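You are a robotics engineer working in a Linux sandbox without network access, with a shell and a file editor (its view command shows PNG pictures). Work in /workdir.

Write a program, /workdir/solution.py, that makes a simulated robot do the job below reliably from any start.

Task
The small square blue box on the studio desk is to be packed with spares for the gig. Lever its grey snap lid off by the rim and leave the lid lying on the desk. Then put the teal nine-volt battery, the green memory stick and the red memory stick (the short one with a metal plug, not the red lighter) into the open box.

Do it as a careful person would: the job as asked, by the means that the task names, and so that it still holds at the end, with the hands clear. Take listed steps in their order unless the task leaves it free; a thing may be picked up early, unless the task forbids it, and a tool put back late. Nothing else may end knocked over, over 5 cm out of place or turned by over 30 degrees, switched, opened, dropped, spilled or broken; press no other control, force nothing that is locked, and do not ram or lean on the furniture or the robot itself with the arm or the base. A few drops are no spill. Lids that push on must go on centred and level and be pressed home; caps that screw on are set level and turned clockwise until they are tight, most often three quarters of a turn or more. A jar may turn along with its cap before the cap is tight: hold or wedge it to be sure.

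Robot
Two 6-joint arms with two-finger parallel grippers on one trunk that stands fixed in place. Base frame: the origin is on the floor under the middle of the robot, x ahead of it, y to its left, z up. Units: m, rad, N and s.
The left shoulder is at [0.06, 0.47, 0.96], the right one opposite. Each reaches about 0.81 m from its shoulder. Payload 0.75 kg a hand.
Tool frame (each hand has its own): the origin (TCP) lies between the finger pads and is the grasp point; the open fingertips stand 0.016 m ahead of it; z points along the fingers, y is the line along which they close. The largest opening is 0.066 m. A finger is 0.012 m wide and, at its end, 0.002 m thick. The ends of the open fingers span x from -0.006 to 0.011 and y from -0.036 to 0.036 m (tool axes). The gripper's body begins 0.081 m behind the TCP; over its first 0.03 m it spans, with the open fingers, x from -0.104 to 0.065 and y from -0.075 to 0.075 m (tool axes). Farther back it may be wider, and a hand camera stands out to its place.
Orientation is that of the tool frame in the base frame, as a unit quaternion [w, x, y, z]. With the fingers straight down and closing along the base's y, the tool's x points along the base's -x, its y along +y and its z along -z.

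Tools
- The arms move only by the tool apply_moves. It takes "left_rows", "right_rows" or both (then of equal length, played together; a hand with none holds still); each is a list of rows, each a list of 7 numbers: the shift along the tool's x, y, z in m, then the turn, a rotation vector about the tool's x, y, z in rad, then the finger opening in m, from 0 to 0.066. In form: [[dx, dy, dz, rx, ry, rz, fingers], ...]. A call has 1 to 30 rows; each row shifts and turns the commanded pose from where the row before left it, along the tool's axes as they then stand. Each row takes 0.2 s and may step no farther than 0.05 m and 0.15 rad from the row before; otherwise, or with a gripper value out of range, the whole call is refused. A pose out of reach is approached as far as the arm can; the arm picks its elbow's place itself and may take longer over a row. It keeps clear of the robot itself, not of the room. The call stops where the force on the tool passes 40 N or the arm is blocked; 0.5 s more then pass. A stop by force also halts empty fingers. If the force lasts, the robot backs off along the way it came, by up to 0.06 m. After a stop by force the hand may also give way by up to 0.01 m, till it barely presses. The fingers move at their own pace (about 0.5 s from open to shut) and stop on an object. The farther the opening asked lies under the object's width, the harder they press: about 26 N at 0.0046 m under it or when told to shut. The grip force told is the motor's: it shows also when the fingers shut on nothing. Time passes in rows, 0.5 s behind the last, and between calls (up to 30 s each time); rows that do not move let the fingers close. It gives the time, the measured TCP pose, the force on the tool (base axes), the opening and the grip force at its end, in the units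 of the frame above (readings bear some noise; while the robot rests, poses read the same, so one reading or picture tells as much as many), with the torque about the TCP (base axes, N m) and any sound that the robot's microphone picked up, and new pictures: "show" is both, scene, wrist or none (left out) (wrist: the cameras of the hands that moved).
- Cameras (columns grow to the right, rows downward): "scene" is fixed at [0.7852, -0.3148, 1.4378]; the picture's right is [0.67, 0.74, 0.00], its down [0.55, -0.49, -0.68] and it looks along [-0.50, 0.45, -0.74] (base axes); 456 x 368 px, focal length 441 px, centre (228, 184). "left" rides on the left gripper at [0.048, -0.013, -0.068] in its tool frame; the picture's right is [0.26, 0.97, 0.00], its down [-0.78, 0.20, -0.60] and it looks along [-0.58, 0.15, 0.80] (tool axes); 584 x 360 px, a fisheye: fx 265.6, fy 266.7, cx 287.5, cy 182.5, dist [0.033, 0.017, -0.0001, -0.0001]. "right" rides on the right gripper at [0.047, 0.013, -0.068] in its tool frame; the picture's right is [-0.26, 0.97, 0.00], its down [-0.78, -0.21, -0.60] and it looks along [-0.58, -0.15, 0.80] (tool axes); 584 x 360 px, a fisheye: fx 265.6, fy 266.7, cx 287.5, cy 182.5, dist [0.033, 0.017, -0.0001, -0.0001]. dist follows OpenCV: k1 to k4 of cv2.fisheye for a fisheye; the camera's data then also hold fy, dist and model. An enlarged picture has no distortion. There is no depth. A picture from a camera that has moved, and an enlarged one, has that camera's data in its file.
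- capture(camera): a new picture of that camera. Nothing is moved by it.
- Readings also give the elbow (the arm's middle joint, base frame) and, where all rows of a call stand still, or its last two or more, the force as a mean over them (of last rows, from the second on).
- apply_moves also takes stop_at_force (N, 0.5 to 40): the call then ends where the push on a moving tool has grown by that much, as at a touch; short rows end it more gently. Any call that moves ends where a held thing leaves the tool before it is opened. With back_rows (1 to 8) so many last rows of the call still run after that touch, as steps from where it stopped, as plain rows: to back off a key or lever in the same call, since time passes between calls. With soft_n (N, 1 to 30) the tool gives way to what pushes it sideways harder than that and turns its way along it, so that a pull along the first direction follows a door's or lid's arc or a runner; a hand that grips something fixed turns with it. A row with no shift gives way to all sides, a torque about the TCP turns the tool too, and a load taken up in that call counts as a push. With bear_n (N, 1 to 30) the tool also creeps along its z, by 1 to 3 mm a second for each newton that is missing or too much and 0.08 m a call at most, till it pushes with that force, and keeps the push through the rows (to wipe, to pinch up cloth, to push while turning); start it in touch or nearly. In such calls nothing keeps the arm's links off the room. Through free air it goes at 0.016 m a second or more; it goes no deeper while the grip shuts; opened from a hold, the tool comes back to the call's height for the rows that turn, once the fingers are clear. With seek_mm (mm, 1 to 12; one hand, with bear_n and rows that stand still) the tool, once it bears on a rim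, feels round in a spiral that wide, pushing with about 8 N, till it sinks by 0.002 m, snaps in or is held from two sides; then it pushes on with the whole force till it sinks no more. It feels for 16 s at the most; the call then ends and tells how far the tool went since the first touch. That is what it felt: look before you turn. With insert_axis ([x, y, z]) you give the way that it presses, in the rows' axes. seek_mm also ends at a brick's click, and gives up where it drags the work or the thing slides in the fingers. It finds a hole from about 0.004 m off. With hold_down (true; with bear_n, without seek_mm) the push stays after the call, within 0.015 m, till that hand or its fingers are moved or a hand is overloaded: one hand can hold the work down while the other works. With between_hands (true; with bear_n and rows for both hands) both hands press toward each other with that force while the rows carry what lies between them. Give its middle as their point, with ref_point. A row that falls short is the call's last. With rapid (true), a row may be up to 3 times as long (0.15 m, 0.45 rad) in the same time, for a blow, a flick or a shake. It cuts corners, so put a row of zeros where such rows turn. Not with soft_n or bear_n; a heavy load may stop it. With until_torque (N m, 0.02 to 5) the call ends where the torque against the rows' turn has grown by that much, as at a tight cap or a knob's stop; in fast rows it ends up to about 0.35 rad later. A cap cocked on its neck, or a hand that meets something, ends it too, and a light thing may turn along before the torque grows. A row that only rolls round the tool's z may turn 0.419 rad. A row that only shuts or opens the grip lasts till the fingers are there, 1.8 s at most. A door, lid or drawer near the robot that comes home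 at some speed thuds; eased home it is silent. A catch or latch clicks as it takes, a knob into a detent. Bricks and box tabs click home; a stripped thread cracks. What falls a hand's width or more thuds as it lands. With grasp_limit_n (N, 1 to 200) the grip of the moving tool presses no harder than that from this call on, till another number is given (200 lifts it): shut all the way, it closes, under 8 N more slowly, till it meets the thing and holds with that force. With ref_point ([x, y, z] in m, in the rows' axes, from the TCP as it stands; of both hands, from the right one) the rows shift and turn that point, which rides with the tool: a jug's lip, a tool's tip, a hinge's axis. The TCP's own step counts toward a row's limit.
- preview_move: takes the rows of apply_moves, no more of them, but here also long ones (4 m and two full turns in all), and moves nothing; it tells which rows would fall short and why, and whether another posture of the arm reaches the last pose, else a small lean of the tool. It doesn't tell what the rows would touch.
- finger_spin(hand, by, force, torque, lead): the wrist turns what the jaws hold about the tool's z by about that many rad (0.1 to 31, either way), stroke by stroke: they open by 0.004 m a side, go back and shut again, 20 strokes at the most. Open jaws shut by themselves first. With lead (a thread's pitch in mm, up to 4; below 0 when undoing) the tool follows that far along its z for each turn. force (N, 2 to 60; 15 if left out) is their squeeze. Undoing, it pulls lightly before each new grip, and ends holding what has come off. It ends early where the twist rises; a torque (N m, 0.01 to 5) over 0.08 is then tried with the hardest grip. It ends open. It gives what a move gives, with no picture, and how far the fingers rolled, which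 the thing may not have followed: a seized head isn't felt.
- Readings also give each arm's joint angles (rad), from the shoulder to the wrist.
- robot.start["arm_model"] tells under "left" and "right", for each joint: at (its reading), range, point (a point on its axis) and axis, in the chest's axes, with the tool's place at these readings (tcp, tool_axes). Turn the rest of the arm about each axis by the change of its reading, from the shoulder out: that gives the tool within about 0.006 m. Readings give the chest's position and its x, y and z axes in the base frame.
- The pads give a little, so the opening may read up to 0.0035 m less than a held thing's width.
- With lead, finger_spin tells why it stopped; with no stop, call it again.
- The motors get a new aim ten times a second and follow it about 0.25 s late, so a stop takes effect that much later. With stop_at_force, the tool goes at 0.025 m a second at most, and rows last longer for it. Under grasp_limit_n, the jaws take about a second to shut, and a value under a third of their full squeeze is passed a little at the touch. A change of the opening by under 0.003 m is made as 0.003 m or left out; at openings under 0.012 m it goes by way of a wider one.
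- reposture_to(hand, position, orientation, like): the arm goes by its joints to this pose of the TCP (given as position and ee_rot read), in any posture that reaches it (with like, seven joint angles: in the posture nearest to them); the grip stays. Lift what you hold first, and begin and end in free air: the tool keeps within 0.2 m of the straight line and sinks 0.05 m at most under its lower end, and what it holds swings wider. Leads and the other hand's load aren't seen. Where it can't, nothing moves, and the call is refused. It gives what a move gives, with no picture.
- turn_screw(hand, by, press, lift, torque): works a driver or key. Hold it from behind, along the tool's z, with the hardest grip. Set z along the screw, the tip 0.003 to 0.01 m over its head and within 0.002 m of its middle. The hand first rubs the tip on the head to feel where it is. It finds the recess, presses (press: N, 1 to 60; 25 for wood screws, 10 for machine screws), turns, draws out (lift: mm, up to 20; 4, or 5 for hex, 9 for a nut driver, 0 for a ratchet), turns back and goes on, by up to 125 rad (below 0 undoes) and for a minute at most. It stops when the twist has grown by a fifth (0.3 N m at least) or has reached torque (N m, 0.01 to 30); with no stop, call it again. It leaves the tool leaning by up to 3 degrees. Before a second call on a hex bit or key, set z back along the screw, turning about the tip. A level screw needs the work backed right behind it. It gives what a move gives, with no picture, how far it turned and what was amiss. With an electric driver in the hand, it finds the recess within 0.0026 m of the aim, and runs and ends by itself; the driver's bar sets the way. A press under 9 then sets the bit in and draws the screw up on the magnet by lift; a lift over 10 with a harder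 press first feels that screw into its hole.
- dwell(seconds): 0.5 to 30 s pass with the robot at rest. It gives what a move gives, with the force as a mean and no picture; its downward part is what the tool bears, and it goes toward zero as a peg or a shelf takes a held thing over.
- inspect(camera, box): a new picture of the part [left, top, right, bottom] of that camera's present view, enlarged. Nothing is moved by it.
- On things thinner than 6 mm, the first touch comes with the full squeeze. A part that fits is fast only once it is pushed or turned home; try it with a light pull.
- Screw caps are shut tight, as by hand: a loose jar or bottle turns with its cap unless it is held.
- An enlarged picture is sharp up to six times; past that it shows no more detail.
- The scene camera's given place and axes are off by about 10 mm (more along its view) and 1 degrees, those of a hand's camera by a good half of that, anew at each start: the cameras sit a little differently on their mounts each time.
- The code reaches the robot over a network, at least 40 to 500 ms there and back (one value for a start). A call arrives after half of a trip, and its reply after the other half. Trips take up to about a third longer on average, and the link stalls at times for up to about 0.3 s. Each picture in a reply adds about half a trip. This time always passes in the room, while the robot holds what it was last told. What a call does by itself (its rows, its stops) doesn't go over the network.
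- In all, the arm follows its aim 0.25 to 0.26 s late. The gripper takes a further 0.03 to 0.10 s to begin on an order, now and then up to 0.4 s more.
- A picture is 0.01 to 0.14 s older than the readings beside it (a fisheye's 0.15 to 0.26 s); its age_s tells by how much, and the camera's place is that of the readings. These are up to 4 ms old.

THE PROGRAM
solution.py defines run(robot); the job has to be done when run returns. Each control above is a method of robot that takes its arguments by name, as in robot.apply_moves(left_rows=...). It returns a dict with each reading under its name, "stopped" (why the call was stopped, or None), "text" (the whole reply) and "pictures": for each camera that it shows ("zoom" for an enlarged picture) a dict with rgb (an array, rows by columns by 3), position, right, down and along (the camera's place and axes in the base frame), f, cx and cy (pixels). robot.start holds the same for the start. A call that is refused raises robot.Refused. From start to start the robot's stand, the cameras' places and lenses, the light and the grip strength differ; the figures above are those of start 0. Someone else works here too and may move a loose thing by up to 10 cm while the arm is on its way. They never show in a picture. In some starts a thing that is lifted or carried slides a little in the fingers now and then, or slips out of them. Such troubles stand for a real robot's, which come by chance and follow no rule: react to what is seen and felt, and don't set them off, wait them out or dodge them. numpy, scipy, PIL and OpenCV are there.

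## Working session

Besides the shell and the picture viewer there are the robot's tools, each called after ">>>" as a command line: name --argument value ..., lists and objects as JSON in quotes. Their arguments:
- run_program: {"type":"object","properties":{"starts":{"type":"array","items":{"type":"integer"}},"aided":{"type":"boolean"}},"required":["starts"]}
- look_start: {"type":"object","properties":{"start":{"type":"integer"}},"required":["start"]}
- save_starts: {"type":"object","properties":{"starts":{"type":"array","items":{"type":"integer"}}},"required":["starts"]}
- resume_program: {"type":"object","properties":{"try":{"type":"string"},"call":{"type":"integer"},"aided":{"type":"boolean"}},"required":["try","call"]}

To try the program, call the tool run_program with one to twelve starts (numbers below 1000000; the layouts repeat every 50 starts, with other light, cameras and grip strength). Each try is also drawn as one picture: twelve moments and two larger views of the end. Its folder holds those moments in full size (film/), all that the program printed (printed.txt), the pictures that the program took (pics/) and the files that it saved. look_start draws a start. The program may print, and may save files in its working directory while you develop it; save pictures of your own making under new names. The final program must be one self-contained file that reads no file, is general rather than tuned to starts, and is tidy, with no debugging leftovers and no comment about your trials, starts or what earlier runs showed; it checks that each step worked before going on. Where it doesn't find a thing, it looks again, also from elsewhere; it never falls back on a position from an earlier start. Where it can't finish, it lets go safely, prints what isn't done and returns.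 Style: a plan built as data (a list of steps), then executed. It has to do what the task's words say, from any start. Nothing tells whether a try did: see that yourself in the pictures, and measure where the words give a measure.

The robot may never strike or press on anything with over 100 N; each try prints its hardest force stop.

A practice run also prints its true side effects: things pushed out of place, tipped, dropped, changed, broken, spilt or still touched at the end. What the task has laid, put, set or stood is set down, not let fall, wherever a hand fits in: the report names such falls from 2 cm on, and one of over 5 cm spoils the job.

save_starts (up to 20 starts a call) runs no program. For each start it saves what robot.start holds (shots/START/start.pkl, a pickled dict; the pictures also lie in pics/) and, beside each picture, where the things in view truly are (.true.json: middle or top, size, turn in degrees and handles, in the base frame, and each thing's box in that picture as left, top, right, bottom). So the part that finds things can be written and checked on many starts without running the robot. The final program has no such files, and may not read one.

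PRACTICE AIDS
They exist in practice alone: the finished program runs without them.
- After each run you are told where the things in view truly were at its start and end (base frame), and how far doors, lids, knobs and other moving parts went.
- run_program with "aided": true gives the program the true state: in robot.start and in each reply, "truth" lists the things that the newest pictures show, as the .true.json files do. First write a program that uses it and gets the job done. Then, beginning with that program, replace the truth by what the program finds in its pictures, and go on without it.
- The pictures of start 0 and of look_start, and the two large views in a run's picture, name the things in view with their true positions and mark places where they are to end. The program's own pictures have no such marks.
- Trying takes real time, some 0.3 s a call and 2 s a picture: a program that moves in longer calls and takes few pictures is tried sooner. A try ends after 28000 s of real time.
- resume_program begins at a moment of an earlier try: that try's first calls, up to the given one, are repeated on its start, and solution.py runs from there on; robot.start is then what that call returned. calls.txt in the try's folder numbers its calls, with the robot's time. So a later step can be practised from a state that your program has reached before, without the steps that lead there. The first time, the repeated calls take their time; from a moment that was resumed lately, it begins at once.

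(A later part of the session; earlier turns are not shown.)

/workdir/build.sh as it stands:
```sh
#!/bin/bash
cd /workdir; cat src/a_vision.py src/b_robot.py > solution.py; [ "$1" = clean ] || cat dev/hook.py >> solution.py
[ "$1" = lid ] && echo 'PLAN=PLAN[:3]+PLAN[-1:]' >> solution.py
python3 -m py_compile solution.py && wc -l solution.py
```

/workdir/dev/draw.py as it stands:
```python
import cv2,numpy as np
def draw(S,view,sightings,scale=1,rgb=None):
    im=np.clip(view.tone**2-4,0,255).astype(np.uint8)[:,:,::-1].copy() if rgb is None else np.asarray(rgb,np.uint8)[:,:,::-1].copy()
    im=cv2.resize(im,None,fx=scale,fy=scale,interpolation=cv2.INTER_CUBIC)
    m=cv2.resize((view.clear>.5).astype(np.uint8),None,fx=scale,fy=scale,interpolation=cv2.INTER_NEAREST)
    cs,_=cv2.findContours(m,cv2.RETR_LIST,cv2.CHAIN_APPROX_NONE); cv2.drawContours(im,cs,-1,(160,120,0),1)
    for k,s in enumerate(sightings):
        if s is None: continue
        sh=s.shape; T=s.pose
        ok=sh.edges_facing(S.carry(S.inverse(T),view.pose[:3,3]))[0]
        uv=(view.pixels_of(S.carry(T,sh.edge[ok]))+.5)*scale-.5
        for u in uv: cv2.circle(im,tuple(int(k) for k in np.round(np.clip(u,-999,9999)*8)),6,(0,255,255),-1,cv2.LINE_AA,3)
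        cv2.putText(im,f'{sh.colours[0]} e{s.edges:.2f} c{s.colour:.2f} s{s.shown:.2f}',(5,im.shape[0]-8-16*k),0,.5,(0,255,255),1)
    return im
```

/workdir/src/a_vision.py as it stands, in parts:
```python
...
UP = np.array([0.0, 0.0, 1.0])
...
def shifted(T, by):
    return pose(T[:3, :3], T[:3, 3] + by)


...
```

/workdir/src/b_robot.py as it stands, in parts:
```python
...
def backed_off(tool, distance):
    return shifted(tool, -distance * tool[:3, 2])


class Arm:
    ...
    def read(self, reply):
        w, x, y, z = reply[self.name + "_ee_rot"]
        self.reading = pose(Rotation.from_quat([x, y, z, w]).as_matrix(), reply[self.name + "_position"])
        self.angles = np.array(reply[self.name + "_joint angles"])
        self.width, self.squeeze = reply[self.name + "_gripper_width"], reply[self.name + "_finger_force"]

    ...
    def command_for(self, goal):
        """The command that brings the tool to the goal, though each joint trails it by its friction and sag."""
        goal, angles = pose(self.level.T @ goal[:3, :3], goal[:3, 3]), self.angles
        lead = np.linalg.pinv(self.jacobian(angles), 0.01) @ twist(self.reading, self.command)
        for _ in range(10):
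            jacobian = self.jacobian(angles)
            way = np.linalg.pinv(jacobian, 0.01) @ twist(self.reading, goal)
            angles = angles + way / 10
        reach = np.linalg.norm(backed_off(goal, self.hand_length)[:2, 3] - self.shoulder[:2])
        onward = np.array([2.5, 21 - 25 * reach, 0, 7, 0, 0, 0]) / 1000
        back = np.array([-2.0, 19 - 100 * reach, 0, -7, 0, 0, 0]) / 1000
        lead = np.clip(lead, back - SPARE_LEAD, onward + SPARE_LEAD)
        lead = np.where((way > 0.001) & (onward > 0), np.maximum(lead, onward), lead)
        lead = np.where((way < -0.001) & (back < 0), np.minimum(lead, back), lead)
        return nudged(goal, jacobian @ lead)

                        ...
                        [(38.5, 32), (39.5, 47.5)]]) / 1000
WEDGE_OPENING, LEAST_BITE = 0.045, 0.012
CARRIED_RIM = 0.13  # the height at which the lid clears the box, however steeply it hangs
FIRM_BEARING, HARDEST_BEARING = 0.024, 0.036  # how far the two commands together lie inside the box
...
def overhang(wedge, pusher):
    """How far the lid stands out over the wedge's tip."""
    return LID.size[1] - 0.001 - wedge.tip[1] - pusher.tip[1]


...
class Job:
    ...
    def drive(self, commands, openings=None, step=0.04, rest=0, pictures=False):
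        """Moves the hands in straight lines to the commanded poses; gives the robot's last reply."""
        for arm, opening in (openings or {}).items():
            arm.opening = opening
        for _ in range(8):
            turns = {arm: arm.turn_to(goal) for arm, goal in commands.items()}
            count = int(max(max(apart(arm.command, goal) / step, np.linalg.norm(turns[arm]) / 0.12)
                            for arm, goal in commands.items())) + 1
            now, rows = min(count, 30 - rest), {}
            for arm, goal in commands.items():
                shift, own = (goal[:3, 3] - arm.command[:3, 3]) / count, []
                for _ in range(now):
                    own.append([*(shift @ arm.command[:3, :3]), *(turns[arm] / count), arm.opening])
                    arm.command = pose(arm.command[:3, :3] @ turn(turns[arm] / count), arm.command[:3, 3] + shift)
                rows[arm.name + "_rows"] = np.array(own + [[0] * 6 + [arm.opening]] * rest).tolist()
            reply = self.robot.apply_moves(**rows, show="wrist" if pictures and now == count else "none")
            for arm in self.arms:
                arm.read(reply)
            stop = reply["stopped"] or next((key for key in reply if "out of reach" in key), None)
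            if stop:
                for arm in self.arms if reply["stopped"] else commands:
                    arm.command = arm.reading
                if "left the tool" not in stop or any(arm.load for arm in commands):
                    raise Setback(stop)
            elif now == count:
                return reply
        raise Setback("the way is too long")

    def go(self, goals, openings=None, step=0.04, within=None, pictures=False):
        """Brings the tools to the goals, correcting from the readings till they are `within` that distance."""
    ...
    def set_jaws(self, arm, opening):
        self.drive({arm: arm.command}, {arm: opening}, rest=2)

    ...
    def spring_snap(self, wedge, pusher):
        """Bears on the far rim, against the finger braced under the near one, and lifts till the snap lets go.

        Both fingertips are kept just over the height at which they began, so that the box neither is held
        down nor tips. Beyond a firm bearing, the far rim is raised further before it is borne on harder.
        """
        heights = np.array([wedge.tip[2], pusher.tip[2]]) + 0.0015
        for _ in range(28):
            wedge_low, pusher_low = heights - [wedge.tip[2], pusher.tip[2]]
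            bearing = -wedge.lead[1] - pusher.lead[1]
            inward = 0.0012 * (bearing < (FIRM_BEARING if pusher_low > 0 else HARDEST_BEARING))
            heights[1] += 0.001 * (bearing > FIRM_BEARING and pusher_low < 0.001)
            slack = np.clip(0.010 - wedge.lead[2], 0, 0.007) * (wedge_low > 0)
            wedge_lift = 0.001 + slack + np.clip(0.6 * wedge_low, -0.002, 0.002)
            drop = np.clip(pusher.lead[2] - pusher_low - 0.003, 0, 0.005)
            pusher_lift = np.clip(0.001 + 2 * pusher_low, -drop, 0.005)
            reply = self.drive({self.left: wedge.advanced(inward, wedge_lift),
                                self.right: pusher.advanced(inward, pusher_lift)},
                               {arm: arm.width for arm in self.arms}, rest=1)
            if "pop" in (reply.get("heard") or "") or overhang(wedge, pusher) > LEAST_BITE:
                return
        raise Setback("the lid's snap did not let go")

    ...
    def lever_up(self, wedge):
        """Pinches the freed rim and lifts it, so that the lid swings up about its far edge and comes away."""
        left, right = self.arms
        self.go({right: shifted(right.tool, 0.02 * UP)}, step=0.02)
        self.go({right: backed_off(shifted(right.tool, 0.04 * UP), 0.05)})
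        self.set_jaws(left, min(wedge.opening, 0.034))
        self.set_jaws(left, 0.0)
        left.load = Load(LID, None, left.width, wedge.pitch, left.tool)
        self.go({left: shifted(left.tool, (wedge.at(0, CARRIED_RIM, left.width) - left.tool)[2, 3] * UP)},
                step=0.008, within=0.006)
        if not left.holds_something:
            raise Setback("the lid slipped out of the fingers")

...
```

```bash
cd /workdir && cat dev/bite.py && cat dev/hook.py && cat dev/tr.sh && ls && python3 dev/bite.py 080
```

```text
import glob,re,sys,numpy as np
c,s_=np.cos(np.radians(32)),np.sin(np.radians(32))
for d in sorted(sum((glob.glob(f'/workdir/runs/{a}_*') for a in sys.argv[1:]),[])):
    L=open(d+'/trace.txt').read().split('\n'); box=lid=None; rows=[]; stage=''
    for l in L:
        if 'TRUE' in l:
            for n,x,y,z,w,t in re.findall(r'(\w+) \[(\d+), (-?\d+), (\d+)\] y(-?\d+) t(\d+)',l):
                if n=='box': box=(int(x),int(y),int(w))
                if n=='lid': lid=(int(x),int(y),int(z),int(w),int(t))
        if '== ' in l: stage=l.split('== ')[1].strip()
        m=re.match(r'\[(\d+)\]\s+l (\d+),(-?\d+),(\d+) lag \S+ w(\S+) f(\d+)',l)
        if m and stage in('spring_snap','slide_lid','lever_up','lay_lid'): rows.append((stage,int(m[3]),int(m[4]),float(m[5]),box,lid,int(m[6])))
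        if stage=='lay_lid' and m and sum(r[0]=='lay_lid' for r in rows)==1: break
    sp=[r for r in rows if r[0]=='spring_snap']
    if len(sp)<3: continue
    tip=lambda r:r[1]-16*c+r[3]/2*s_
    off=np.median([tip(r)-r[4][1]-35 for r in sp[-4:]])
    def bite(r):
        t=np.radians(r[5][4]); return r[5][1]+36*np.cos(t)+11*np.sin(t)-(tip(r)-off)
    lv=[r for r in rows if r[0]=='lever_up']; pre=[r for r in rows if r[0] in('spring_snap','slide_lid')][-1]
    print(d[-8:],f'box{sp[0][4][:2]} slides{sum(r[0]=="slide_lid" for r in rows)} over{pre[5][1]-pre[4][1]+1} bite{bite(pre):.0f} ->',' '.join(f'{bite(r):.0f}(w{r[3]:.0f},t{r[5][4]})' for r in lv),f'f{lv[-1][6]}' if lv else '')


# ======== development hook
import sys as _sys, pickle as _pk, time as _tm
_sys.path.insert(0,'/workdir/dev')
from draw import draw as _draw
np.set_printoptions(precision=1,suppress=True,linewidth=200)
class _NS: pass
_S=_NS(); _S.carry=carry; _S.inverse=inverse
_log=open('trace.txt','w'); _st=dict(n=0,k=0,truth='')
def _p(*a): print(f"[{_st['n']}]",*a,file=_log,flush=True)
def _i(v): return ','.join(f'{k*1e3:.0f}' for k in v)
class _Robot:
    def __init__(s,r): s.r=r; s.start=r.start; s.Refused=r.Refused
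    def __getattr__(s,name):
        def f(**kw):
            r=getattr(s.r,name)(**kw); _st['n']+=1
            _st['F']={a:r.get(a+'_ft_force') for a in('left','right')}
            if r.get('heard') or r.get('stopped'): _p('   HEARD',r.get('heard'),r.get('stopped'))
            if r.get('truth'):
                ts=[f"{t['name'].split()[-1]} {np.round(np.array(t['centre'])*1e3).astype(int).tolist()} y{t['yaw']:.0f} t{t['tilt']}" for t in r['truth'] if t['name'][:4] in('ear ','nine','memo')]
                new=[t for t in ts if t not in _st['truth']]
                if new: _p('      TRUE',' | '.join(new)); _st['truth']=ts
            return r
        return f
def _wrap(name):
    f=getattr(Job,name)
    def g(self,*a,**k):
        _p('==',name,*[getattr(x,'name',x if isinstance(x,Grip) else '') for x in a]); return f(self,*a,**k)
    setattr(Job,name,g)
for _n in 'ease_off survey close_in spring_snap slide_lid lift_off_lip lever_up lay_lid pick let_go pass_over lower_into_box look_into_box recover'.split():
    if hasattr(Job,_n): _wrap(_n)
_drive=Job.drive
def _d(self,commands,*a,**k):
    r={}
    try: r=_drive(self,commands,*a,**k); return r
    except Setback as e: _p('   STOP',e); raise
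    finally: _p('  ',' '.join(f"{x.name[0]} {_i(x.reading[:3,3])} lag {_i((x.reading-x.command)[:3,3])} w{x.width*1e3:.1f} f{x.squeeze:.0f} F{np.linalg.norm(_st['F'][x.name]):.0f}" for x in commands))
Job.drive=_d
_go=Job.go
def _g(self,goals,*a,**k):
    r=_go(self,goals,*a,**k)
    _p('      err',*[_i((x.tool-g)[:3,3]) for x,g in goals.items()])
    return r
Job.go=_g
_bs=best_sighting
def best_sighting(view,shape,guesses,spread):
    s=_bs(view,shape,guesses,spread); _st['k']+=1
    name=[k for k,v in globals().items() if v is shape][0]
    tag=f"v{_st['n']:03d}_{_st['k']:03d}_{name}"
    if s is not None:
        _p(f"      {tag} {'near' if spread is NEAR else 'hand' if spread is IN_HAND else 'inbox' if spread is IN_BOX else 'wide'} e{s.edges:.2f} c{s.colour:.2f} s{s.shown:.2f} at {_i(s.pose[:3,3])} yaw{heading(s.pose):.0f} lean{lean(s.pose):.0f} d {_i((s.pose-guesses[0])[:3,3])}")
    cv2.imwrite(tag+'.jpg',_draw(_S,view,[s],1,view.rgb),[cv2.IMWRITE_JPEG_QUALITY,88])
    _pk.dump(dict(pic=view.pic,pose=view.pose,clear=view.clear>.5,shape=name,guesses=guesses,spread=tuple(spread),got=s and s[1:]),open(tag+'.pkl','wb'))
    return s
_vi=View.__init__
def _v(self,picture): _vi(self,picture); self.rgb=picture['rgb']; self.pic=picture
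View.__init__=_v
_fm=fit_mount
def fit_mount(shots,nominal):
    T,q=_fm(shots,nominal); _p('   mount',(T-nominal)[:3,3]*1e3,round(q,2)); return T,q
_bd=bare_desk
def bare_desk(s):
    b=_bd(s); _st['k']+=1
    ims=[np.clip(v.sample(np.asarray(v.rgb,np.float32),v.pixels_of(x.pose[:3,3]+DESK_PATCH))*v.sample(v.clear,v.pixels_of(x.pose[:3,3]+DESK_PATCH))[...,None],0,255).astype(np.uint8)[:,:,::-1] for v,x in s]
    cv2.imwrite(f"bare{_st['n']:03d}.png",np.hstack([cv2.cvtColor((b*255).astype(np.uint8),cv2.COLOR_GRAY2BGR)]+ims)); return b
_sl=Job.slide_lid
def _s(self,wedge,pusher):
    fix=lambda x:(x.pose,x.edges)
    _pk.dump(dict(n=_st['n'],arms=[(a.command,a.opening,a.mount,a.level) for a in self.arms],desk=self.desk,boxes=[wedge.box.pose,pusher.box.pose],rot=pusher.rotation),open(f"state{_st['n']:03d}.pkl",'wb'))
    return _sl(self,wedge,pusher)
Job.slide_lid=_s
_run=run
def run(robot):
    pics=robot.start.get('pictures') or {}; robot.start['pictures']=pics
    for c in('left','right'):
        if c not in pics: pics[c]=robot.capture(camera=c)['pictures'][c]
    t=_tm.process_time(); _run(_Robot(robot)); _p('cpu',_tm.process_time()-t)
#!/bin/bash
# tr.sh RUN from to width : compact trace
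f=$(ls -d /workdir/runs/$1*|head -1)/trace.txt
awk -v a=${2:-0} -v b=${3:-9999} '{n=substr($1,2)+0} n>=a&&n<=b' $f | sed -e 's/  */ /g' -e 's/\[ /[/g' -e 's/ \]/]/g' -e 's/, /,/g' | awk '{ if ($2=="err") {$1=""; printf "%s", $0} else if ($2=="TRUE") {$1="";$2=""; printf "\n  T%s", $0} else printf "\n%s",$0 } END{print ""}' | sed -E 's/^\[[0-9]+\] v([0-9]+_[0-9]+)_/ v\1 /' | cut -c1-${4:-200}
__pycache__
build.sh
dev
pics
runs
shots
solution.py
src
start0
viz
start223 box(440, 81) slides0 over15 bite16 -> 13(w34,t7) 14(w23,t21) 17(w19,t32) f33
start227 box(440, 130) slides1 over19 bite20 -> 15(w34,t6) 16(w24,t19) 17(w19,t33) f32
start228 box(440, 30) slides0 over18 bite18 -> 14(w34,t7) 14(w25,t15) 17(w20,t31) 17(w20,t31) f33
start229 box(440, 81) slides0 over16 bite16 -> 14(w34,t5) 14(w24,t17) 18(w19,t32) f33
start231 box(390, 81) slides1 over16 bite16 -> 12(w34,t6) 13(w25,t15) 12(w20,t30) f33
start232 box(440, 132) slides2 over20 bite22 -> 17(w34,t12) 19(w23,t23) 20(w18,t37) f33
start233 box(440, 30) slides0 over17 bite17 -> 14(w34,t8) 15(w23,t21) 15(w20,t32) f33
start234 box(440, 81) slides0 over16 bite18 -> 13(w34,t7) 14(w25,t15) 17(w20,t32) f33
start235 box(390, 81) slides0 over15 bite16 -> 13(w34,t6) 14(w28,t10) 14(w21,t28) f20
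start236 box(441, 131) slides0 over18 bite18 -> 13(w34,t6) 15(w25,t16) 18(w19,t32) f30
start237 box(440, 31) slides0 over17 bite18 -> 13(w34,t6) 13(w24,t17) 17(w19,t33) f33
start238 box(440, 80) slides0 over16 bite17 -> 14(w34,t7) 14(w25,t17) 20(w19,t36) f24
```

```bash
cd /workdir && sed -n 1,200p src/a_vision.py
```

```text
"""Lever the lid off the blue box, lay it on the desk and pack the spares into the box.

Things are found by fitting block models to the pictures. Each hand works from what its own
camera sees, close to the target, since the joint readings alone are not exact enough.
"""
from collections import Counter, namedtuple
from itertools import product

import cv2
import numpy as np
from scipy.optimize import least_squares
from scipy.spatial.transform import Rotation

# ---------------------------------------------------------------- geometry

UP = np.array([0.0, 0.0, 1.0])


def unit(v):
    v = np.asarray(v, float)
    return v / (np.linalg.norm(v, axis=-1, keepdims=True) + 1e-12)


def ramp(x, zero, one):
    return np.clip((x - zero) / (one - zero), 0, 1)


def turn(rotvec):
    return Rotation.from_rotvec(rotvec).as_matrix()


def yawed(degrees):
    return turn(np.radians(degrees) * UP)


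def pose(rotation=None, position=(0, 0, 0)):
    T = np.eye(4)
    T[:3, :3] = np.eye(3) if rotation is None else rotation
    T[:3, 3] = position
    return T


def inverse(T):
    return pose(T[:3, :3].T, -T[:3, :3].T @ T[:3, 3])


def carry(T, points):
    return np.asarray(points) @ T[:3, :3].T + T[:3, 3]


def shifted(T, by):
    return pose(T[:3, :3], T[:3, 3] + by)


def nudged(T, x):
    """T shifted by x[:3] and turned about its own origin by the rotation vector x[3:]."""
    return pose(turn(x[3:]) @ T[:3, :3], T[:3, 3] + x[:3])


def twist(A, B):
    """The nudge that takes A to B."""
    return np.r_[B[:3, 3] - A[:3, 3], Rotation.from_matrix(B[:3, :3] @ A[:3, :3].T).as_rotvec()]


def heading(T):
    return np.degrees(np.arctan2(T[1, 0], T[0, 0]))


def lean(T):
    return np.degrees(np.arccos(np.clip(T[2, 2], -1, 1)))


def upright(T):
    return pose(yawed(heading(T)), T[:3, 3])


def apart(A, B):
    return np.linalg.norm(A[:3, 3] - B[:3, 3])


def wrapped(degrees, period=360):
    return (degrees + period / 2) % period - period / 2


def grid(*axes):
    return np.stack(np.meshgrid(*axes, indexing="ij"), -1)


def cuboid(low, high):
    """A convex solid as (normals, offsets) of its bounding planes."""
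    return np.vstack([np.eye(3), -np.eye(3)]), np.r_[high, -np.asarray(low, float)]


def moved_solid(T, solid):
    normals = solid[0] @ T[:3, :3].T
    return normals, solid[1] + normals @ T[:3, 3]


def ray_hits(eye, rays, solid):
    normals, offsets = solid
    rate = rays @ normals.T
    t = (offsets - normals @ eye) / np.where(abs(rate) < 1e-9, 1e-9, rate)
    return np.where(rate < 0, t, 0).max(-1) < np.where(rate >= 0, t, np.inf).min(-1)


# ---------------------------------------------------------------- the things

# How well a pixel suits a colour, from log(R/G), log(G/B) and its brightness.
COLOURS = {
    "teal": lambda a, b, v: ramp(a, 0.3, -0.2) * ramp(abs(b), 0.25, 0.12) * ramp(v, 20, 45),
    "green": lambda a, b, v: ramp(a, 0.25, -0.05) * ramp(b, 0.12, 0.3),
    "red": lambda a, b, v: (ramp(a * (1 + 1.5 * ramp(v, 140, 210)), 0.45, 1.35)
                            * ramp(abs(b), 0.45, 0.25) * ramp(v, 15, 30)),
    "metal": lambda a, b, v: ramp(abs(a - 0.2), 0.75, 0.4) * ramp(b, 0.25, 0.1),
    "grey": lambda a, b, v: ramp(abs(a - 0.42), 0.5, 0.25) * ramp(abs(b - 0.15), 0.24, 0.1),
    "blue": lambda a, b, v: ramp(b + 0.25 * a, 0.02, -0.14) * ramp(v, 130, 90),
}


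class Shape:
    """Coloured blocks (low corner, high corner, colour; in mm) as points on their edges and faces.

    The origin is the middle of the underside. The first block gives the telling colour.
    A busy shape has print or inner edges that must not be taken for its outline.
    """

    def __init__(self, *blocks, rounding=0.0, busy=False):
        self.rounding, self.busy = rounding / 1000, busy
        self.colours = [colour for _, _, colour in blocks]
        self.blocks = [(np.array(low) / 1000, np.array(high) / 1000) for low, high, _ in blocks]
        self.size = np.max([b[1] for b in self.blocks], 0) - np.min([b[0] for b in self.blocks], 0)
        self.middle = self.size[2] / 2 * UP
        self.corners = np.vstack([grid(*zip(*block)).reshape(-1, 3) for block in self.blocks])
        spacing, axes, edges, faces = self.size[0] / 15, np.eye(3), [], []
        for k, (low, high) in enumerate(self.blocks):
            mid, half = (low + high) / 2, np.diag(high - low) / 2
            for i, j, m in ((0, 1, 2), (1, 2, 0), (2, 0, 1)):
                along = self._steps(2 * half[i, i] / spacing)
                for s, t in grid((-1, 1), (-1, 1)).reshape(-1, 2):
                    edges += [(k, mid + s * half[j] + t * half[m] + u * half[i], axes[i], s * axes[j], t * axes[m])
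                              for u in along]
                across = grid(self._steps(half[j, j] / spacing / 1.3), self._steps(half[m, m] / spacing / 1.3))
                faces += [(k, mid + s * half[i] + 0.9 * (u * half[j] + v * half[m]), s * axes[i])
                          for s in (-1, 1) for u, v in across.reshape(-1, 2)]
        edges = [e for e in edges if not self._covered(e[0], e[1])]
        faces = [f for f in faces if not self._covered(f[0], f[1])]
        self.edge_block, self.edge, self.edge_way, self.edge_side_a, self.edge_side_b = map(np.array, zip(*edges))
        self.face_block, self.face, self.face_normal = map(np.array, zip(*faces))

    @staticmethod
    def _steps(count):
        count = int(round(count))
        return (2 * np.arange(count) + 1) / max(count, 1) - 1

    def _covered(self, own, point):
        return any(k != own and (point > low - 1e-5).all() and (point < high + 1e-5).all()
                   for k, (low, high) in enumerate(self.blocks))

    def solids(self, T, margin=0.0):
        return [moved_solid(T, cuboid(low - margin, high + margin)) for low, high in self.blocks]

    def edges_facing(self, eye):
        """Which edge points show from these eyes, and which of them lie on the first block's outline."""
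        view = unit(eye[..., None, :] - self.edge)
        a, b = (view * self.edge_side_a).sum(-1), (view * self.edge_side_b).sum(-1)
        return (a * b < 0) | (np.minimum(a, b) > 0.25), (a * b < 0) & (self.edge_block == 0)

    def overrun(self, view, pixels, normals, gap):
        """How surely the shape's own colour goes on to both sides of these edge pixels."""
        if not self.busy:
            return 0.0
        sides = [view.sample(view.colour[self.colours[0]], pixels + side * gap * normals) for side in (-1, 1)]
        return ramp(np.minimum(*sides), 0.6, 0.9)

    def rounded_edges(self, eye):
        """Where the edge points appear from this eye, as the edges are not sharp."""
        diagonal = self.edge_side_a + self.edge_side_b
        tangent = unit(np.cross(self.edge_way, eye - self.edge))
        outward = (tangent * diagonal).sum(1, keepdims=True)
        return self.edge + self.rounding * (np.where(abs(outward) > 1, tangent * np.sign(outward), unit(diagonal))
                                            - diagonal)


def stick(colour):
    return Shape(((-26, -9, 0), (14, 9, 8), colour), ((14, -6, 1.7), (26, 6, 6.3), "metal"), rounding=1.5)


SHUT_BOX = Shape(((-35, -35, 0), (35, 35, 42), "blue"), ((-36, -36, 42), (36, 36, 64), "grey"))
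OPEN_BOX = Shape(((-35, -35, 0), (35, 35, 42), "blue"), ((-33, -33, 42), (33, 33, 42.1), "blue"), busy=True)
LID = Shape(((-36, -36, 0), (36, 36, 22), "grey"))
BATTERY = Shape(((-22.5, -13, 0), (22.5, 13, 17), "teal"), busy=True)
BATTERY_ON_EDGE = Shape(((-22.5, -8.5, 0), (22.5, 8.5, 26), "teal"), busy=True)
GREEN_STICK, RED_STICK = stick("green"), stick("red")

# ---------------------------------------------------------------- the gripper

TIP_Z, TIP_BACK, TIP_FRONT = 0.016, -0.0025, 0.0078
TIP = np.array([(TIP_BACK + TIP_FRONT) / 2, 0, TIP_Z])
FLARE_FRONT, FLARE_BACK, FLARE_OUT, FLARE_IN = 0.198, 0.347, 0.436, 0.09
```

```bash
cd /workdir && ls runs | tail -40; dev/tr.sh 080_start231 8 45 220 | grep -v -e wide -e near; echo ------; dev/tr.sh 080_start235 8 45 220 | grep -v -e wide -e near
```

```text
078_start130
079_start213
079_start214
079_start215
079_start216
079_start217
079_start219
079_start220
079_start221
079_start222
079_start223
079_start224
079_start226
080_start223
080_start227
080_start228
080_start229
080_start231
080_start232
080_start233
080_start234
080_start235
080_start236
080_start237
080_start238
081_start300
081_start301
081_start302
081_start303
081_start304
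081_start305
081_start306
081_start307
081_start308
081_start309
081_start310
081_start311
082_start308
083_start308
084_start308

[8] l 322,107,952 lag -0,-2,-11 w60.1 f0 F18 err -0,0,-2
[9] == close_in 
[10] l 397,168,884 lag 2,-1,5 w44.9 f0 F6 r 396,-2,884 lag -1,-1,0 w18.2 f0 F16 err 2,3,-4 -0,1,-3
[11] l 383,139,838 lag -1,-2,8 w44.9 f0 F13 r 394,17,850 lag -2,-1,2 w18.2 f0 F16 err -2,-3,2 -1,1,-0
[12] l 382,124,816 lag -0,1,7 w44.9 f0 F13 r 395,30,829 lag -0,-1,3 w18.2 f0 F16 err 0,-1,2 0,0,1
[13] l 384,116,804 lag 1,2,4 w44.9 f0 F13 r 397,36,820 lag 2,-0,7 w18.2 f2 F17 err 2,0,-1 2,2,4
[13] == spring_snap 
  T  box [390,81,771] y-90 t0 | lid [390,81,803] y-90 t0
[14] l 382,115,803 lag -1,3,-6 w44.9 f0 F8 r 397,37,820 lag 1,-3,-1 w18.5 f2 F8
[15] l 380,115,804 lag -2,4,-12 w44.9 f0 F14 r 396,37,819 lag 2,-4,-5 w18.8 f2 F3
  T  box [388,81,771] y-90 t0 | lid [388,81,803] y-90 t0
[16] l 380,114,805 lag -3,4,-13 w44.9 f0 F12 r 395,37,820 lag 1,-5,-10 w18.5 f1 F6
  T  box [387,81,771] y-90 t0 | lid [387,81,803] y-90 t0
[17] l 380,113,806 lag -3,5,-13 w45.2 f1 F12 r 393,37,820 lag 1,-6,-13 w18.2 f1 F6
  T  box [386,81,771] y-90 t0 | lid [386,81,803] y-90 t0
[18] l 380,113,806 lag -4,5,-13 w45.2 f1 F9 r 392,38,820 lag -1,-7,-16 w18.2 f1 F5
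  T  box [386,80,771] y-90 t0 | lid [386,80,803] y-90 t0
[19] l 379,112,807 lag -4,6,-13 w45.2 f0 F10 r 391,38,821 lag -2,-8,-18 w18.2 f1 F7
  T  box [386,80,771] y-90 t1 | lid [386,80,804] y-90 t1
[20] l 380,112,807 lag -3,7,-14 w45.2 f0 F10 r 392,39,822 lag -2,-8,-20 w18.2 f1 F10
[21] l 382,112,808 lag -2,8,-13 w45.5 f2 F11 r 392,38,822 lag -2,-10,-20 w18.5 f1 F9
  T  box [388,79,773] y-89 t3 | lid [388,81,805] y-89 t3
[22] l 382,112,808 lag -2,9,-13 w45.5 f3 F10 r 394,39,824 lag -0,-10,-18 w18.5 f1 F14
[23] HEARD pop None
  T  box [388,75,771] y-90 t0 | lid [389,87,803] y-90 t0
[23] l 380,108,809 lag -4,6,-11 w44.9 f0 F7 r 391,44,828 lag -3,-6,-10 w18.2 f0 F10
[23] == slide_lid 
  T  box [389,74,771] y-90 t0 | lid [390,89,805] y-90 t2
[24] l 381,107,810 lag -3,5,-10 w44.9 f0 F6 r 391,46,829 lag -3,-6,-8 w18.2 f0 F12
[24] == lever_up 
  T  lid [390,89,805] y-90 t3
[25] r 392,47,848 lag -1,-6,-24 w18.2 f0 F10 err 1,0,-2
  T  box [389,74,771] y-91 t0 | lid [390,88,805] y-90 t3
[26] r 390,5,919 lag 0,-2,-17 w18.2 f0 F19 err -0,-4,-1
  T  box [389,68,771] y-91 t0 | lid [391,81,807] y-91 t6
[27] l 382,106,811 lag -2,4,-9 w34.0 f0 F6
  T  box [390,66,771] y-90 t0 | lid [393,75,811] y-90 t15
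[28] l 384,103,818 lag -1,2,-2 w24.8 f33 F2
  T  box [390,71,771] y-90 t0 | lid [395,74,848] y-90 t30
[29] l 386,103,862 lag -1,3,-12 w20.5 f33 F15 err 3,-1,-2
[29] == lay_lid 
[30] HEARD None stopped in row 7 (left hand): the held thing left the tool; the commanded pose is now the measured one
  T  box [389,67,771] y-89 t0 | lid [403,154,761] y103 t180
[30] STOP stopped in row 7 (left hand): the held thing left the tool; the commanded pose is now the measured one
[30] l 389,215,861 lag 0,0,0 w0.0 f26 F2
[30] == recover
[31] l 389,215,861 lag 0,0,0 w0.0 f25 F2
[32] l 389,215,876 lag -4,1,-10 w0.0 f26 F10 err -0,-0,-3
[32] == survey
[33] r 301,-300,988 lag 3,2,-2 w18.2 f0 F14 err 1,0,-1
[34] l 327,113,954 lag 1,4,3 w60.1 f0 F16 err 2,2,1
[36] l 322,117,952 lag 2,1,-9 w60.1 f0 F19 err -2,1,-2
[37] l 301,301,990 lag 2,0,-0 w60.1 f0 F14 err 1,1,1
[39] r 349,-141,954 lag -3,-4,3 w60.4 f0 F15 err -3,-3,1
[39] == pick right battery Grip(angle=0,pitch=68)
[40] r 388,-140,904 lag 3,2,11 w48.2 f0 F7 err 1,-1,2
[41] r 406,-140,856 lag 0,4,8 w48.2 f0 F7 err -1,1,-0
[42] r 420,-141,828 lag -1,-1,3 w48.2 f0 F15 err 1,-0,-0
[43] r 426,-141,815 lag -1,-0,4 w48.2 f0 F15 err 1,-0,-0
[44] r 430,-142,804 lag -3,-1,4 w48.2 f0 F15 err -0,-0,0
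------

[8] l 321,115,952 lag 0,-2,-9 w60.0 f0 F17 err 0,1,-1
[9] == close_in 
[10] l 385,173,883 lag 1,-3,5 w45.1 f0 F5 r 396,5,885 lag -2,-2,3 w18.0 f0 F17 err -1,-0,-3 -3,-0,-0
[11] l 407,151,850 lag -1,0,6 w45.1 f0 F11 r 387,19,841 lag -1,-2,4 w18.0 f0 F17 err 1,-1,2 0,1,0
[12] l 407,134,825 lag -1,1,5 w45.1 f0 F12 r 383,33,819 lag -0,-2,3 w18.0 f0 F18 err 0,-0,1 0,0,-0
[13] l 406,125,813 lag -1,2,3 w45.1 f0 F12 r 386,40,812 lag 1,-1,7 w18.4 f0 F17 err -0,0,-1 2,1,4
[13] == spring_snap 
  T  box [390,81,771] y-90 t0 | lid [390,81,803] y-90 t0
[14] l 404,125,811 lag -3,3,-8 w45.1 f0 F7 r 386,41,812 lag 2,-2,3 w18.4 f0 F11
[15] l 403,124,812 lag -4,3,-12 w45.1 f0 F8 r 385,41,811 lag 3,-3,-2 w18.5 f2 F9
  T  box [389,81,771] y-90 t0 | lid [389,81,803] y-90 t0
[16] l 403,124,814 lag -5,3,-12 w45.1 f0 F9 r 384,41,811 lag 3,-4,-7 w18.9 f1 F3
  T  box [387,81,771] y-90 t0 | lid [387,81,803] y-90 t0
[17] l 404,123,815 lag -4,4,-13 w45.1 f0 F9 r 382,41,811 lag 2,-5,-12 w18.4 f0 F5
  T  box [386,81,771] y-90 t0 | lid [386,81,803] y-90 t0
[18] l 404,122,816 lag -4,4,-12 w45.1 f0 F9 r 379,43,812 lag -1,-5,-16 w18.0 f0 F8
  T  box [386,80,771] y-90 t0 | lid [386,80,803] y-90 t0
[19] l 405,122,817 lag -4,5,-12 w45.2 f0 F9 r 378,42,812 lag -2,-6,-20 w18.2 f0 F5
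  T  box [386,79,773] y-90 t3 | lid [386,81,805] y-90 t3
[20] l 406,121,817 lag -3,6,-12 w45.4 f0 F8 r 379,43,815 lag -2,-6,-21 w18.4 f1 F10
  T  box [388,79,775] y-90 t7 | lid [388,83,807] y-90 t7
[21] l 406,122,817 lag -3,7,-12 w45.7 f2 F10 r 381,45,818 lag -0,-6,-16 w18.9 f2 F12
  T  box [388,79,776] y-90 t8 | lid [388,83,808] y-90 t8
[22] l 407,121,817 lag -2,9,-11 w46.1 f2 F10 r 382,45,819 lag 0,-7,-10 w19.0 f3 F13
[23] HEARD pop None
  T  box [388,75,771] y-89 t0 | lid [388,89,804] y-90 t1
[23] l 404,116,818 lag -4,4,-10 w45.1 f0 F6 r 380,50,822 lag -1,-3,-2 w18.0 f0 F16
[23] == slide_lid 
[23] == lever_up 
  T  box [389,74,771] y-90 t0 | lid [388,89,804] y-90 t2
[24] r 382,52,845 lag -3,-5,-20 w18.0 f0 F9 err 1,2,3
  T  lid [388,88,805] y-90 t2
[25] r 382,14,920 lag -1,2,-11 w18.0 f0 F20 err -1,1,3
  T  box [389,70,771] y-90 t0 | lid [389,81,807] y-90 t6
[26] l 406,115,820 lag -3,3,-8 w34.2 f0 F5
  T  lid [389,79,809] y-90 t10
[27] l 406,114,823 lag -2,2,-5 w27.5 f20 F4
  T  box [390,73,771] y-89 t0 | lid [391,77,850] y-90 t28
[28] l 407,113,874 lag -3,2,-11 w21.3 f20 F12 err 1,-1,-0
[28] == lay_lid 
  T  lid [387,188,850] y-90 t28
[29] l 402,225,874 lag -1,-1,-6 w21.1 f20 F14 err 1,1,-0
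  T  lid [386,187,783] y-90 t27
[30] l 402,225,805 lag -2,1,4 w21.1 f20 F12 err 0,0,-1
  T  lid [385,189,777] y-90 t29
[31] l 402,225,804 lag -1,1,3 w30.1 f0 F9
  T  lid [385,193,766] y-89 t8
[32] l 401,224,785 lag -1,1,4 w45.1 f0 F11 err -0,-0,-1
  T  lid [384,198,761] y-88 t0
[33] l 395,272,783 lag -3,-3,-6 w45.1 f0 F12 err -2,-2,-2
[34] l 396,294,809 lag -2,-2,-6 w45.1 f0 F15 err -0,0,-1
[34] == survey
[35] r 302,-300,990 lag 2,2,-1 w18.0 f0 F14 err 2,0,2
[36] l 398,295,870 lag -3,-1,-6 w45.1 f0 F9 err 3,1,2
[37] l 340,116,953 lag -0,4,2 w60.2 f0 F15 err 1,0,1
[39] l 320,130,952 lag 1,2,-8 w60.2 f0 F16 err -2,3,-1
[39] == pick right battery Grip(angle=180,pitch=66)
[40] l 301,301,987 lag 1,-1,-3 w60.2 f0 F13 err 1,1,-0
[41] r 400,-146,899 lag -2,-3,3 w47.9 f0 F15 err -2,-2,1
[42] r 411,-146,856 lag -4,-1,3 w47.9 f0 F16 err -1,0,-1
[43] r 424,-146,829 lag -4,-1,3 w47.9 f0 F15 err -1,-1,-1
[44] r 432,-144,816 lag -2,0,5 w47.9 f0 F15 err 1,0,1
[45] r 435,-143,804 lag -3,0,3 w47.9 f0 F16 err 0,0,-1
```

```bash
cd /workdir && cp src/b_robot.py dev/b_robot_084.py && python3 - <<'E'
p='src/b_robot.py'; s=open(p).read()
s=s.replace("WEDGE_OPENING, LEAST_BITE = 0.045, 0.012\n","WEDGE_OPENING = 0.045\nSPRUNG, GOOD_BITE = 0.012, 0.015  # overhangs that show the snap undone, and that give a firm pinch\n")
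s=s.replace("overhang(wedge, pusher) > LEAST_BITE","overhang(wedge, pusher) > SPRUNG")
s=s.replace("""        for _ in range(8):
            bite = overhang(wedge, pusher)
            if bite > LEAST_BITE or""","""        for _ in range(10):
            bite = overhang(wedge, pusher)
            if bite > GOOD_BITE or""")
s=s.replace("""        self.go({right: shifted(right.tool, 0.02 * UP)}, step=0.02)
        self.go({right: backed_off(shifted(right.tool, 0.04 * UP), 0.05)})
        self.set_jaws(left, min(wedge.opening, 0.034))
""","""        self.set_jaws(left, min(wedge.opening, 0.034))
        self.go({right: shifted(right.tool, 0.02 * UP)}, step=0.02)
        self.go({right: backed_off(shifted(right.tool, 0.04 * UP), 0.05)})
""")
open(p,'w').write(s)
E
./build.sh lid
```

```text
1480 solution.py
```

>>> run_program --starts '[231,235,214,308,202,220,200,201,203,204,205,207]' --aided true

```text
start 231: the program ran to its end; ended at 74 s after 43 calls; force stops 0; side effects: none; picture: runs/085_start231/film.png
truly, at the start (base frame, m): ear plug box middle [0.39, 0.08, 0.771], turned -90.0 degrees; nine volt battery middle [0.43, -0.14, 0.792], turned -90.0 degrees; memory stick middle [0.376, -0.08, 0.787], turned -90.0 degrees; memory stick middle [0.466, -0.07, 0.787], turned -90.0 degrees; ear plug box lid middle [0.39, 0.08, 0.803], turned -90.0 degrees; laptop lid middle [0.426, -0.191, 0.78], turned to -0.0 degrees (shut 0.0, open 103.0); video adapter middle [0.52, 0.115, 0.755], turned 76.0 degrees; laptop middle [0.433, -0.191, 0.761], turned -86.0 degrees; white adapter lead middle [0.465, 0.027, 0.759]; loose usb cable middle [0.56, 0.131, 0.755]; usb plug middle [0.466, 0.02, 0.754], turned 80.0 degrees; usb plug middle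 [0.577, 0.265, 0.754], turned -62.0 degrees; jack plug middle [0.522, 0.006, 0.754], turned 13.0 degrees; loose audio cable middle [0.652, 0.108, 0.763]; usb plug middle [0.574, -0.019, 0.754], turned 38.0 degrees; loose usb cable middle [0.653, 0.081, 0.758]
truly, at the end (base frame, m): ear plug box middle [0.396, 0.084, 0.771], turned -81.0 degrees; nine volt battery middle [0.43, -0.14, 0.792], turned -90.0 degrees; memory stick middle [0.376, -0.08, 0.787], turned -90.0 degrees; memory stick middle [0.466, -0.07, 0.787], turned -90.0 degrees; ear plug box lid middle [0.405, 0.218, 0.761], turned -84.0 degrees; kick fader middle [0.364, -0.498, 0.815], slid to -0.0 (shut 0.0, open 0.08); laptop lid middle [0.426, -0.191, 0.78], turned to -0.0 degrees (shut 0.0, open 103.0); first f key middle [0.414, -0.524, 0.856], turned to -0.0 degrees (shut 0.0, open 4.0); laptop middle [0.433, -0.191, 0.761], turned -86.0 degrees; snare fader middle [0.364, -0.533, 0.815], slid to -0.0 (shut 0.0, open 0.08); first g key middle [0.41, -0.548, 0.855], turned to -0.0 degrees (shut 0.0, open 4.0); first a key middle [0.41, -0.57, 0.855], turned to -0.0 degrees (shut 0.0, open 4.0); hats fader middle [0.364, -0.567, 0.815], slid to -0.0 (shut 0.0, open 0.08); red keyboard hold button middle [0.526, -0.531, 0.88], slid to -0.0 (shut 0.0, open 0.002); first b key middle [0.415, -0.594, 0.856], turned to -0.0 degrees (shut 0.0, open 4.0); bass fader middle [0.364, -0.602, 0.815], slid to -0.0 (shut 0.0, open 0.08)
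truly, parts that move: laptop lid turns from 0 (shut) to 103 (open) degrees: -0 at the start, -0 to -0 on the way, -0 at the end; kick fader slides from 0 (shut) to 80 (open) mm: -0 at the start, -0 to -0 on the way, -0 at the end; first f key turns from 0 (shut) to 4 (open) degrees: -0 at the start, -0 to -0 on the way, -0 at the end; snare fader slides from 0 (shut) to 80 (open) mm: -0 at the start, -0 to -0 on the way, -0 at the end; first g key turns from 0 (shut) to 4 (open) degrees: -0 at the start, -0 to -0 on the way, -0 at the end; first a key turns from 0 (shut) to 4 (open) degrees: -0 at the start, -0 to -0 on the way, -0 at the end; hats fader slides from 0 (shut) to 80 (open) mm: -0 at the start, -0 to -0 on the way, -0 at the end; first b key turns from 0 (shut) to 4 (open) degrees: -0 at the start, -0 to -0 on the way, -0 at the end
Done.

start 235: the program ran to its end; ended at 70 s after 41 calls; force stops 0; side effects: none; picture: runs/085_start235/film.png
truly, at the start (base frame, m): ear plug box middle [0.39, 0.08, 0.771], turned -90.0 degrees; nine volt battery middle [0.43, -0.14, 0.792], turned -90.0 degrees; memory stick middle [0.376, -0.08, 0.787], turned -90.0 degrees; memory stick middle [0.466, -0.07, 0.787], turned -90.0 degrees; laptop lid middle [0.426, -0.191, 0.78], turned to -0.0 degrees (shut 0.0, open 103.0); ear plug box lid middle [0.39, 0.08, 0.803], turned -90.0 degrees; laptop middle [0.433, -0.191, 0.761], turned -86.0 degrees; white adapter lead middle [0.465, 0.027, 0.759]; usb plug middle [0.466, 0.02, 0.754], turned 80.0 degrees; jack plug middle [0.522, 0.006, 0.754], turned 13.0 degrees; usb plug middle [0.574, -0.019, 0.754], turned 38.0 degrees; video adapter middle [0.52, 0.115, 0.755], turned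 76.0 degrees; loose usb cable middle [0.56, 0.131, 0.755]; usb hub lead middle [0.628, -0.226, 0.754]; usb hub middle [0.666, -0.07, 0.76], turned -78.0 degrees; lighter middle [0.649, 0.032, 0.757], turned -164.0 degrees
truly, at the end (base frame, m): ear plug box middle [0.392, 0.086, 0.771], turned -90.0 degrees; nine volt battery middle [0.43, -0.14, 0.792], turned -90.0 degrees; memory stick middle [0.376, -0.08, 0.787], turned -90.0 degrees; memory stick middle [0.466, -0.07, 0.787], turned -90.0 degrees; ear plug box lid middle [0.378, 0.225, 0.761], turned -90.0 degrees; laptop lid middle [0.426, -0.191, 0.78], turned to -0.0 degrees (shut 0.0, open 103.0); kick fader middle [0.364, -0.498, 0.815], slid to -0.0 (shut 0.0, open 0.08); laptop middle [0.433, -0.191, 0.761], turned -86.0 degrees; first f key middle [0.414, -0.524, 0.856], turned to -0.0 degrees (shut 0.0, open 4.0); snare fader middle [0.364, -0.533, 0.815], slid to -0.0 (shut 0.0, open 0.08); first f sharp key middle [0.434, -0.536, 0.865], turned to -0.0 degrees (shut 0.0, open 6.0); first g key middle [0.41, -0.548, 0.855], turned to -0.0 degrees (shut 0.0, open 4.0); first g sharp key middle [0.434, -0.559, 0.865], turned to -0.0 degrees (shut 0.0, open 6.0); first a key middle [0.41, -0.57, 0.855], turned to -0.0 degrees (shut 0.0, open 4.0); hats fader middle [0.364, -0.567, 0.815], slid to -0.0 (shut 0.0, open 0.08); first a sharp key middle [0.434, -0.581, 0.865], turned to -0.0 degrees (shut 0.0, open 6.0)
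truly, parts that move: laptop lid turns from 0 (shut) to 103 (open) degrees: -0 at the start, -0 to -0 on the way, -0 at the end; kick fader slides from 0 (shut) to 80 (open) mm: -0 at the start, -0 to -0 on the way, -0 at the end; first f key turns from 0 (shut) to 4 (open) degrees: -0 at the start, -0 to -0 on the way, -0 at the end; snare fader slides from 0 (shut) to 80 (open) mm: -0 at the start, -0 to -0 on the way, -0 at the end; first f sharp key turns from 0 (shut) to 6 (open) degrees: -0 at the start, -0 to -0 on the way, -0 at the end; first g key turns from 0 (shut) to 4 (open) degrees: -0 at the start, -0 to -0 on the way, -0 at the end; first g sharp key turns from 0 (shut) to 6 (open) degrees: -0 at the start, -0 to -0 on the way, -0 at the end; first a key turns from 0 (shut) to 4 (open) degrees: -0 at the start, -0 to -0 on the way, -0 at the end
Done.

start 214: the program ran to its end; ended at 87 s after 48 calls; force stops 0; side effects: none; picture: runs/085_start214/film.png
truly, at the start (base frame, m): ear plug box middle [0.39, 0.08, 0.771], turned -90.0 degrees; nine volt battery middle [0.43, -0.14, 0.792], turned -90.0 degrees; memory stick middle [0.376, -0.08, 0.787], turned -90.0 degrees; memory stick middle [0.466, -0.07, 0.787], turned -90.0 degrees; laptop lid middle [0.426, -0.191, 0.78], turned to -0.0 degrees (shut 0.0, open 103.0); ear plug box lid middle [0.39, 0.08, 0.803], turned -90.0 degrees; laptop middle [0.433, -0.191, 0.761], turned -86.0 degrees; white adapter lead middle [0.465, 0.027, 0.759]; usb plug middle [0.466, 0.02, 0.754], turned 80.0 degrees; jack plug middle [0.522, 0.006, 0.754], turned 13.0 degrees; usb plug middle [0.574, -0.019, 0.754], turned 38.0 degrees; video adapter middle [0.52, 0.115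, 0.755], turned 76.0 degrees; loose usb cable middle [0.559, 0.132, 0.755]; usb hub lead middle [0.628, -0.226, 0.754]; usb hub middle [0.666, -0.07, 0.76], turned -78.0 degrees; lighter middle [0.649, 0.032, 0.757], turned -164.0 degrees
truly, at the end (base frame, m): ear plug box middle [0.391, 0.084, 0.771], turned -90.0 degrees; nine volt battery middle [0.43, -0.14, 0.792], turned -90.0 degrees; memory stick middle [0.376, -0.08, 0.787], turned -90.0 degrees; memory stick middle [0.466, -0.07, 0.787], turned -90.0 degrees; ear plug box lid middle [0.395, 0.212, 0.761], turned -91.0 degrees; laptop lid middle [0.426, -0.191, 0.78], turned to -0.0 degrees (shut 0.0, open 103.0); kick fader middle [0.364, -0.498, 0.815], slid to -0.0 (shut 0.0, open 0.08); laptop middle [0.433, -0.191, 0.761], turned -86.0 degrees; first f key middle [0.414, -0.524, 0.856], turned to -0.0 degrees (shut 0.0, open 4.0); snare fader middle [0.364, -0.533, 0.815], slid to -0.0 (shut 0.0, open 0.08); first g key middle [0.41, -0.548, 0.855], turned to -0.0 degrees (shut 0.0, open 4.0); first g sharp key middle [0.434, -0.559, 0.865], turned to -0.0 degrees (shut 0.0, open 6.0); first a key middle [0.41, -0.57, 0.855], turned to -0.0 degrees (shut 0.0, open 4.0); hats fader middle [0.364, -0.567, 0.815], slid to -0.0 (shut 0.0, open 0.08); first a sharp key middle [0.434, -0.581, 0.865], turned to -0.0 degrees (shut 0.0, open 6.0); red keyboard hold button middle [0.526, -0.531, 0.88], slid to -0.0 (shut 0.0, open 0.002)
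truly, parts that move: laptop lid turns from 0 (shut) to 103 (open) degrees: -0 at the start, -0 to -0 on the way, -0 at the end; kick fader slides from 0 (shut) to 80 (open) mm: -0 at the start, -0 to -0 on the way, -0 at the end; first f key turns from 0 (shut) to 4 (open) degrees: -0 at the start, -0 to -0 on the way, -0 at the end; snare fader slides from 0 (shut) to 80 (open) mm: -0 at the start, -0 to -0 on the way, -0 at the end; first f sharp key turns from 0 (shut) to 6 (open) degrees: -0 at the start, -0 to -0 on the way, -0 at the end; first g key turns from 0 (shut) to 4 (open) degrees: -0 at the start, -0 to -0 on the way, -0 at the end; first g sharp key turns from 0 (shut) to 6 (open) degrees: -0 at the start, -0 to -0 on the way, -0 at the end; first a key turns from 0 (shut) to 4 (open) degrees: -0 at the start, -0 to -0 on the way, -0 at the end
Done.

start 308: the program ran to its end; ended at 94 s after 49 calls; force stops 0; side effects: none; picture: runs/085_start308/film.png
truly, at the start (base frame, m): ear plug box middle [0.39, 0.08, 0.771], turned -90.0 degrees; nine volt battery middle [0.43, -0.14, 0.792], turned -90.0 degrees; memory stick middle [0.376, -0.08, 0.787], turned -90.0 degrees; memory stick middle [0.466, -0.07, 0.787], turned -90.0 degrees; ear plug box lid middle [0.39, 0.08, 0.803], turned -90.0 degrees; laptop lid middle [0.426, -0.191, 0.78], turned to -0.0 degrees (shut 0.0, open 103.0); video adapter middle [0.52, 0.115, 0.755], turned 76.0 degrees; white adapter lead middle [0.465, 0.027, 0.759]; laptop middle [0.433, -0.191, 0.761], turned -86.0 degrees; usb plug middle [0.466, 0.02, 0.754], turned 80.0 degrees; loose usb cable middle [0.559, 0.132, 0.755]; usb plug middle [0.577, 0.266, 0.754], turned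 -62.0 degrees; jack plug middle [0.522, 0.006, 0.754], turned 13.0 degrees; loose audio cable middle [0.652, 0.109, 0.763]; usb plug middle [0.574, -0.019, 0.754], turned 38.0 degrees; loose usb cable middle [0.653, 0.081, 0.758]
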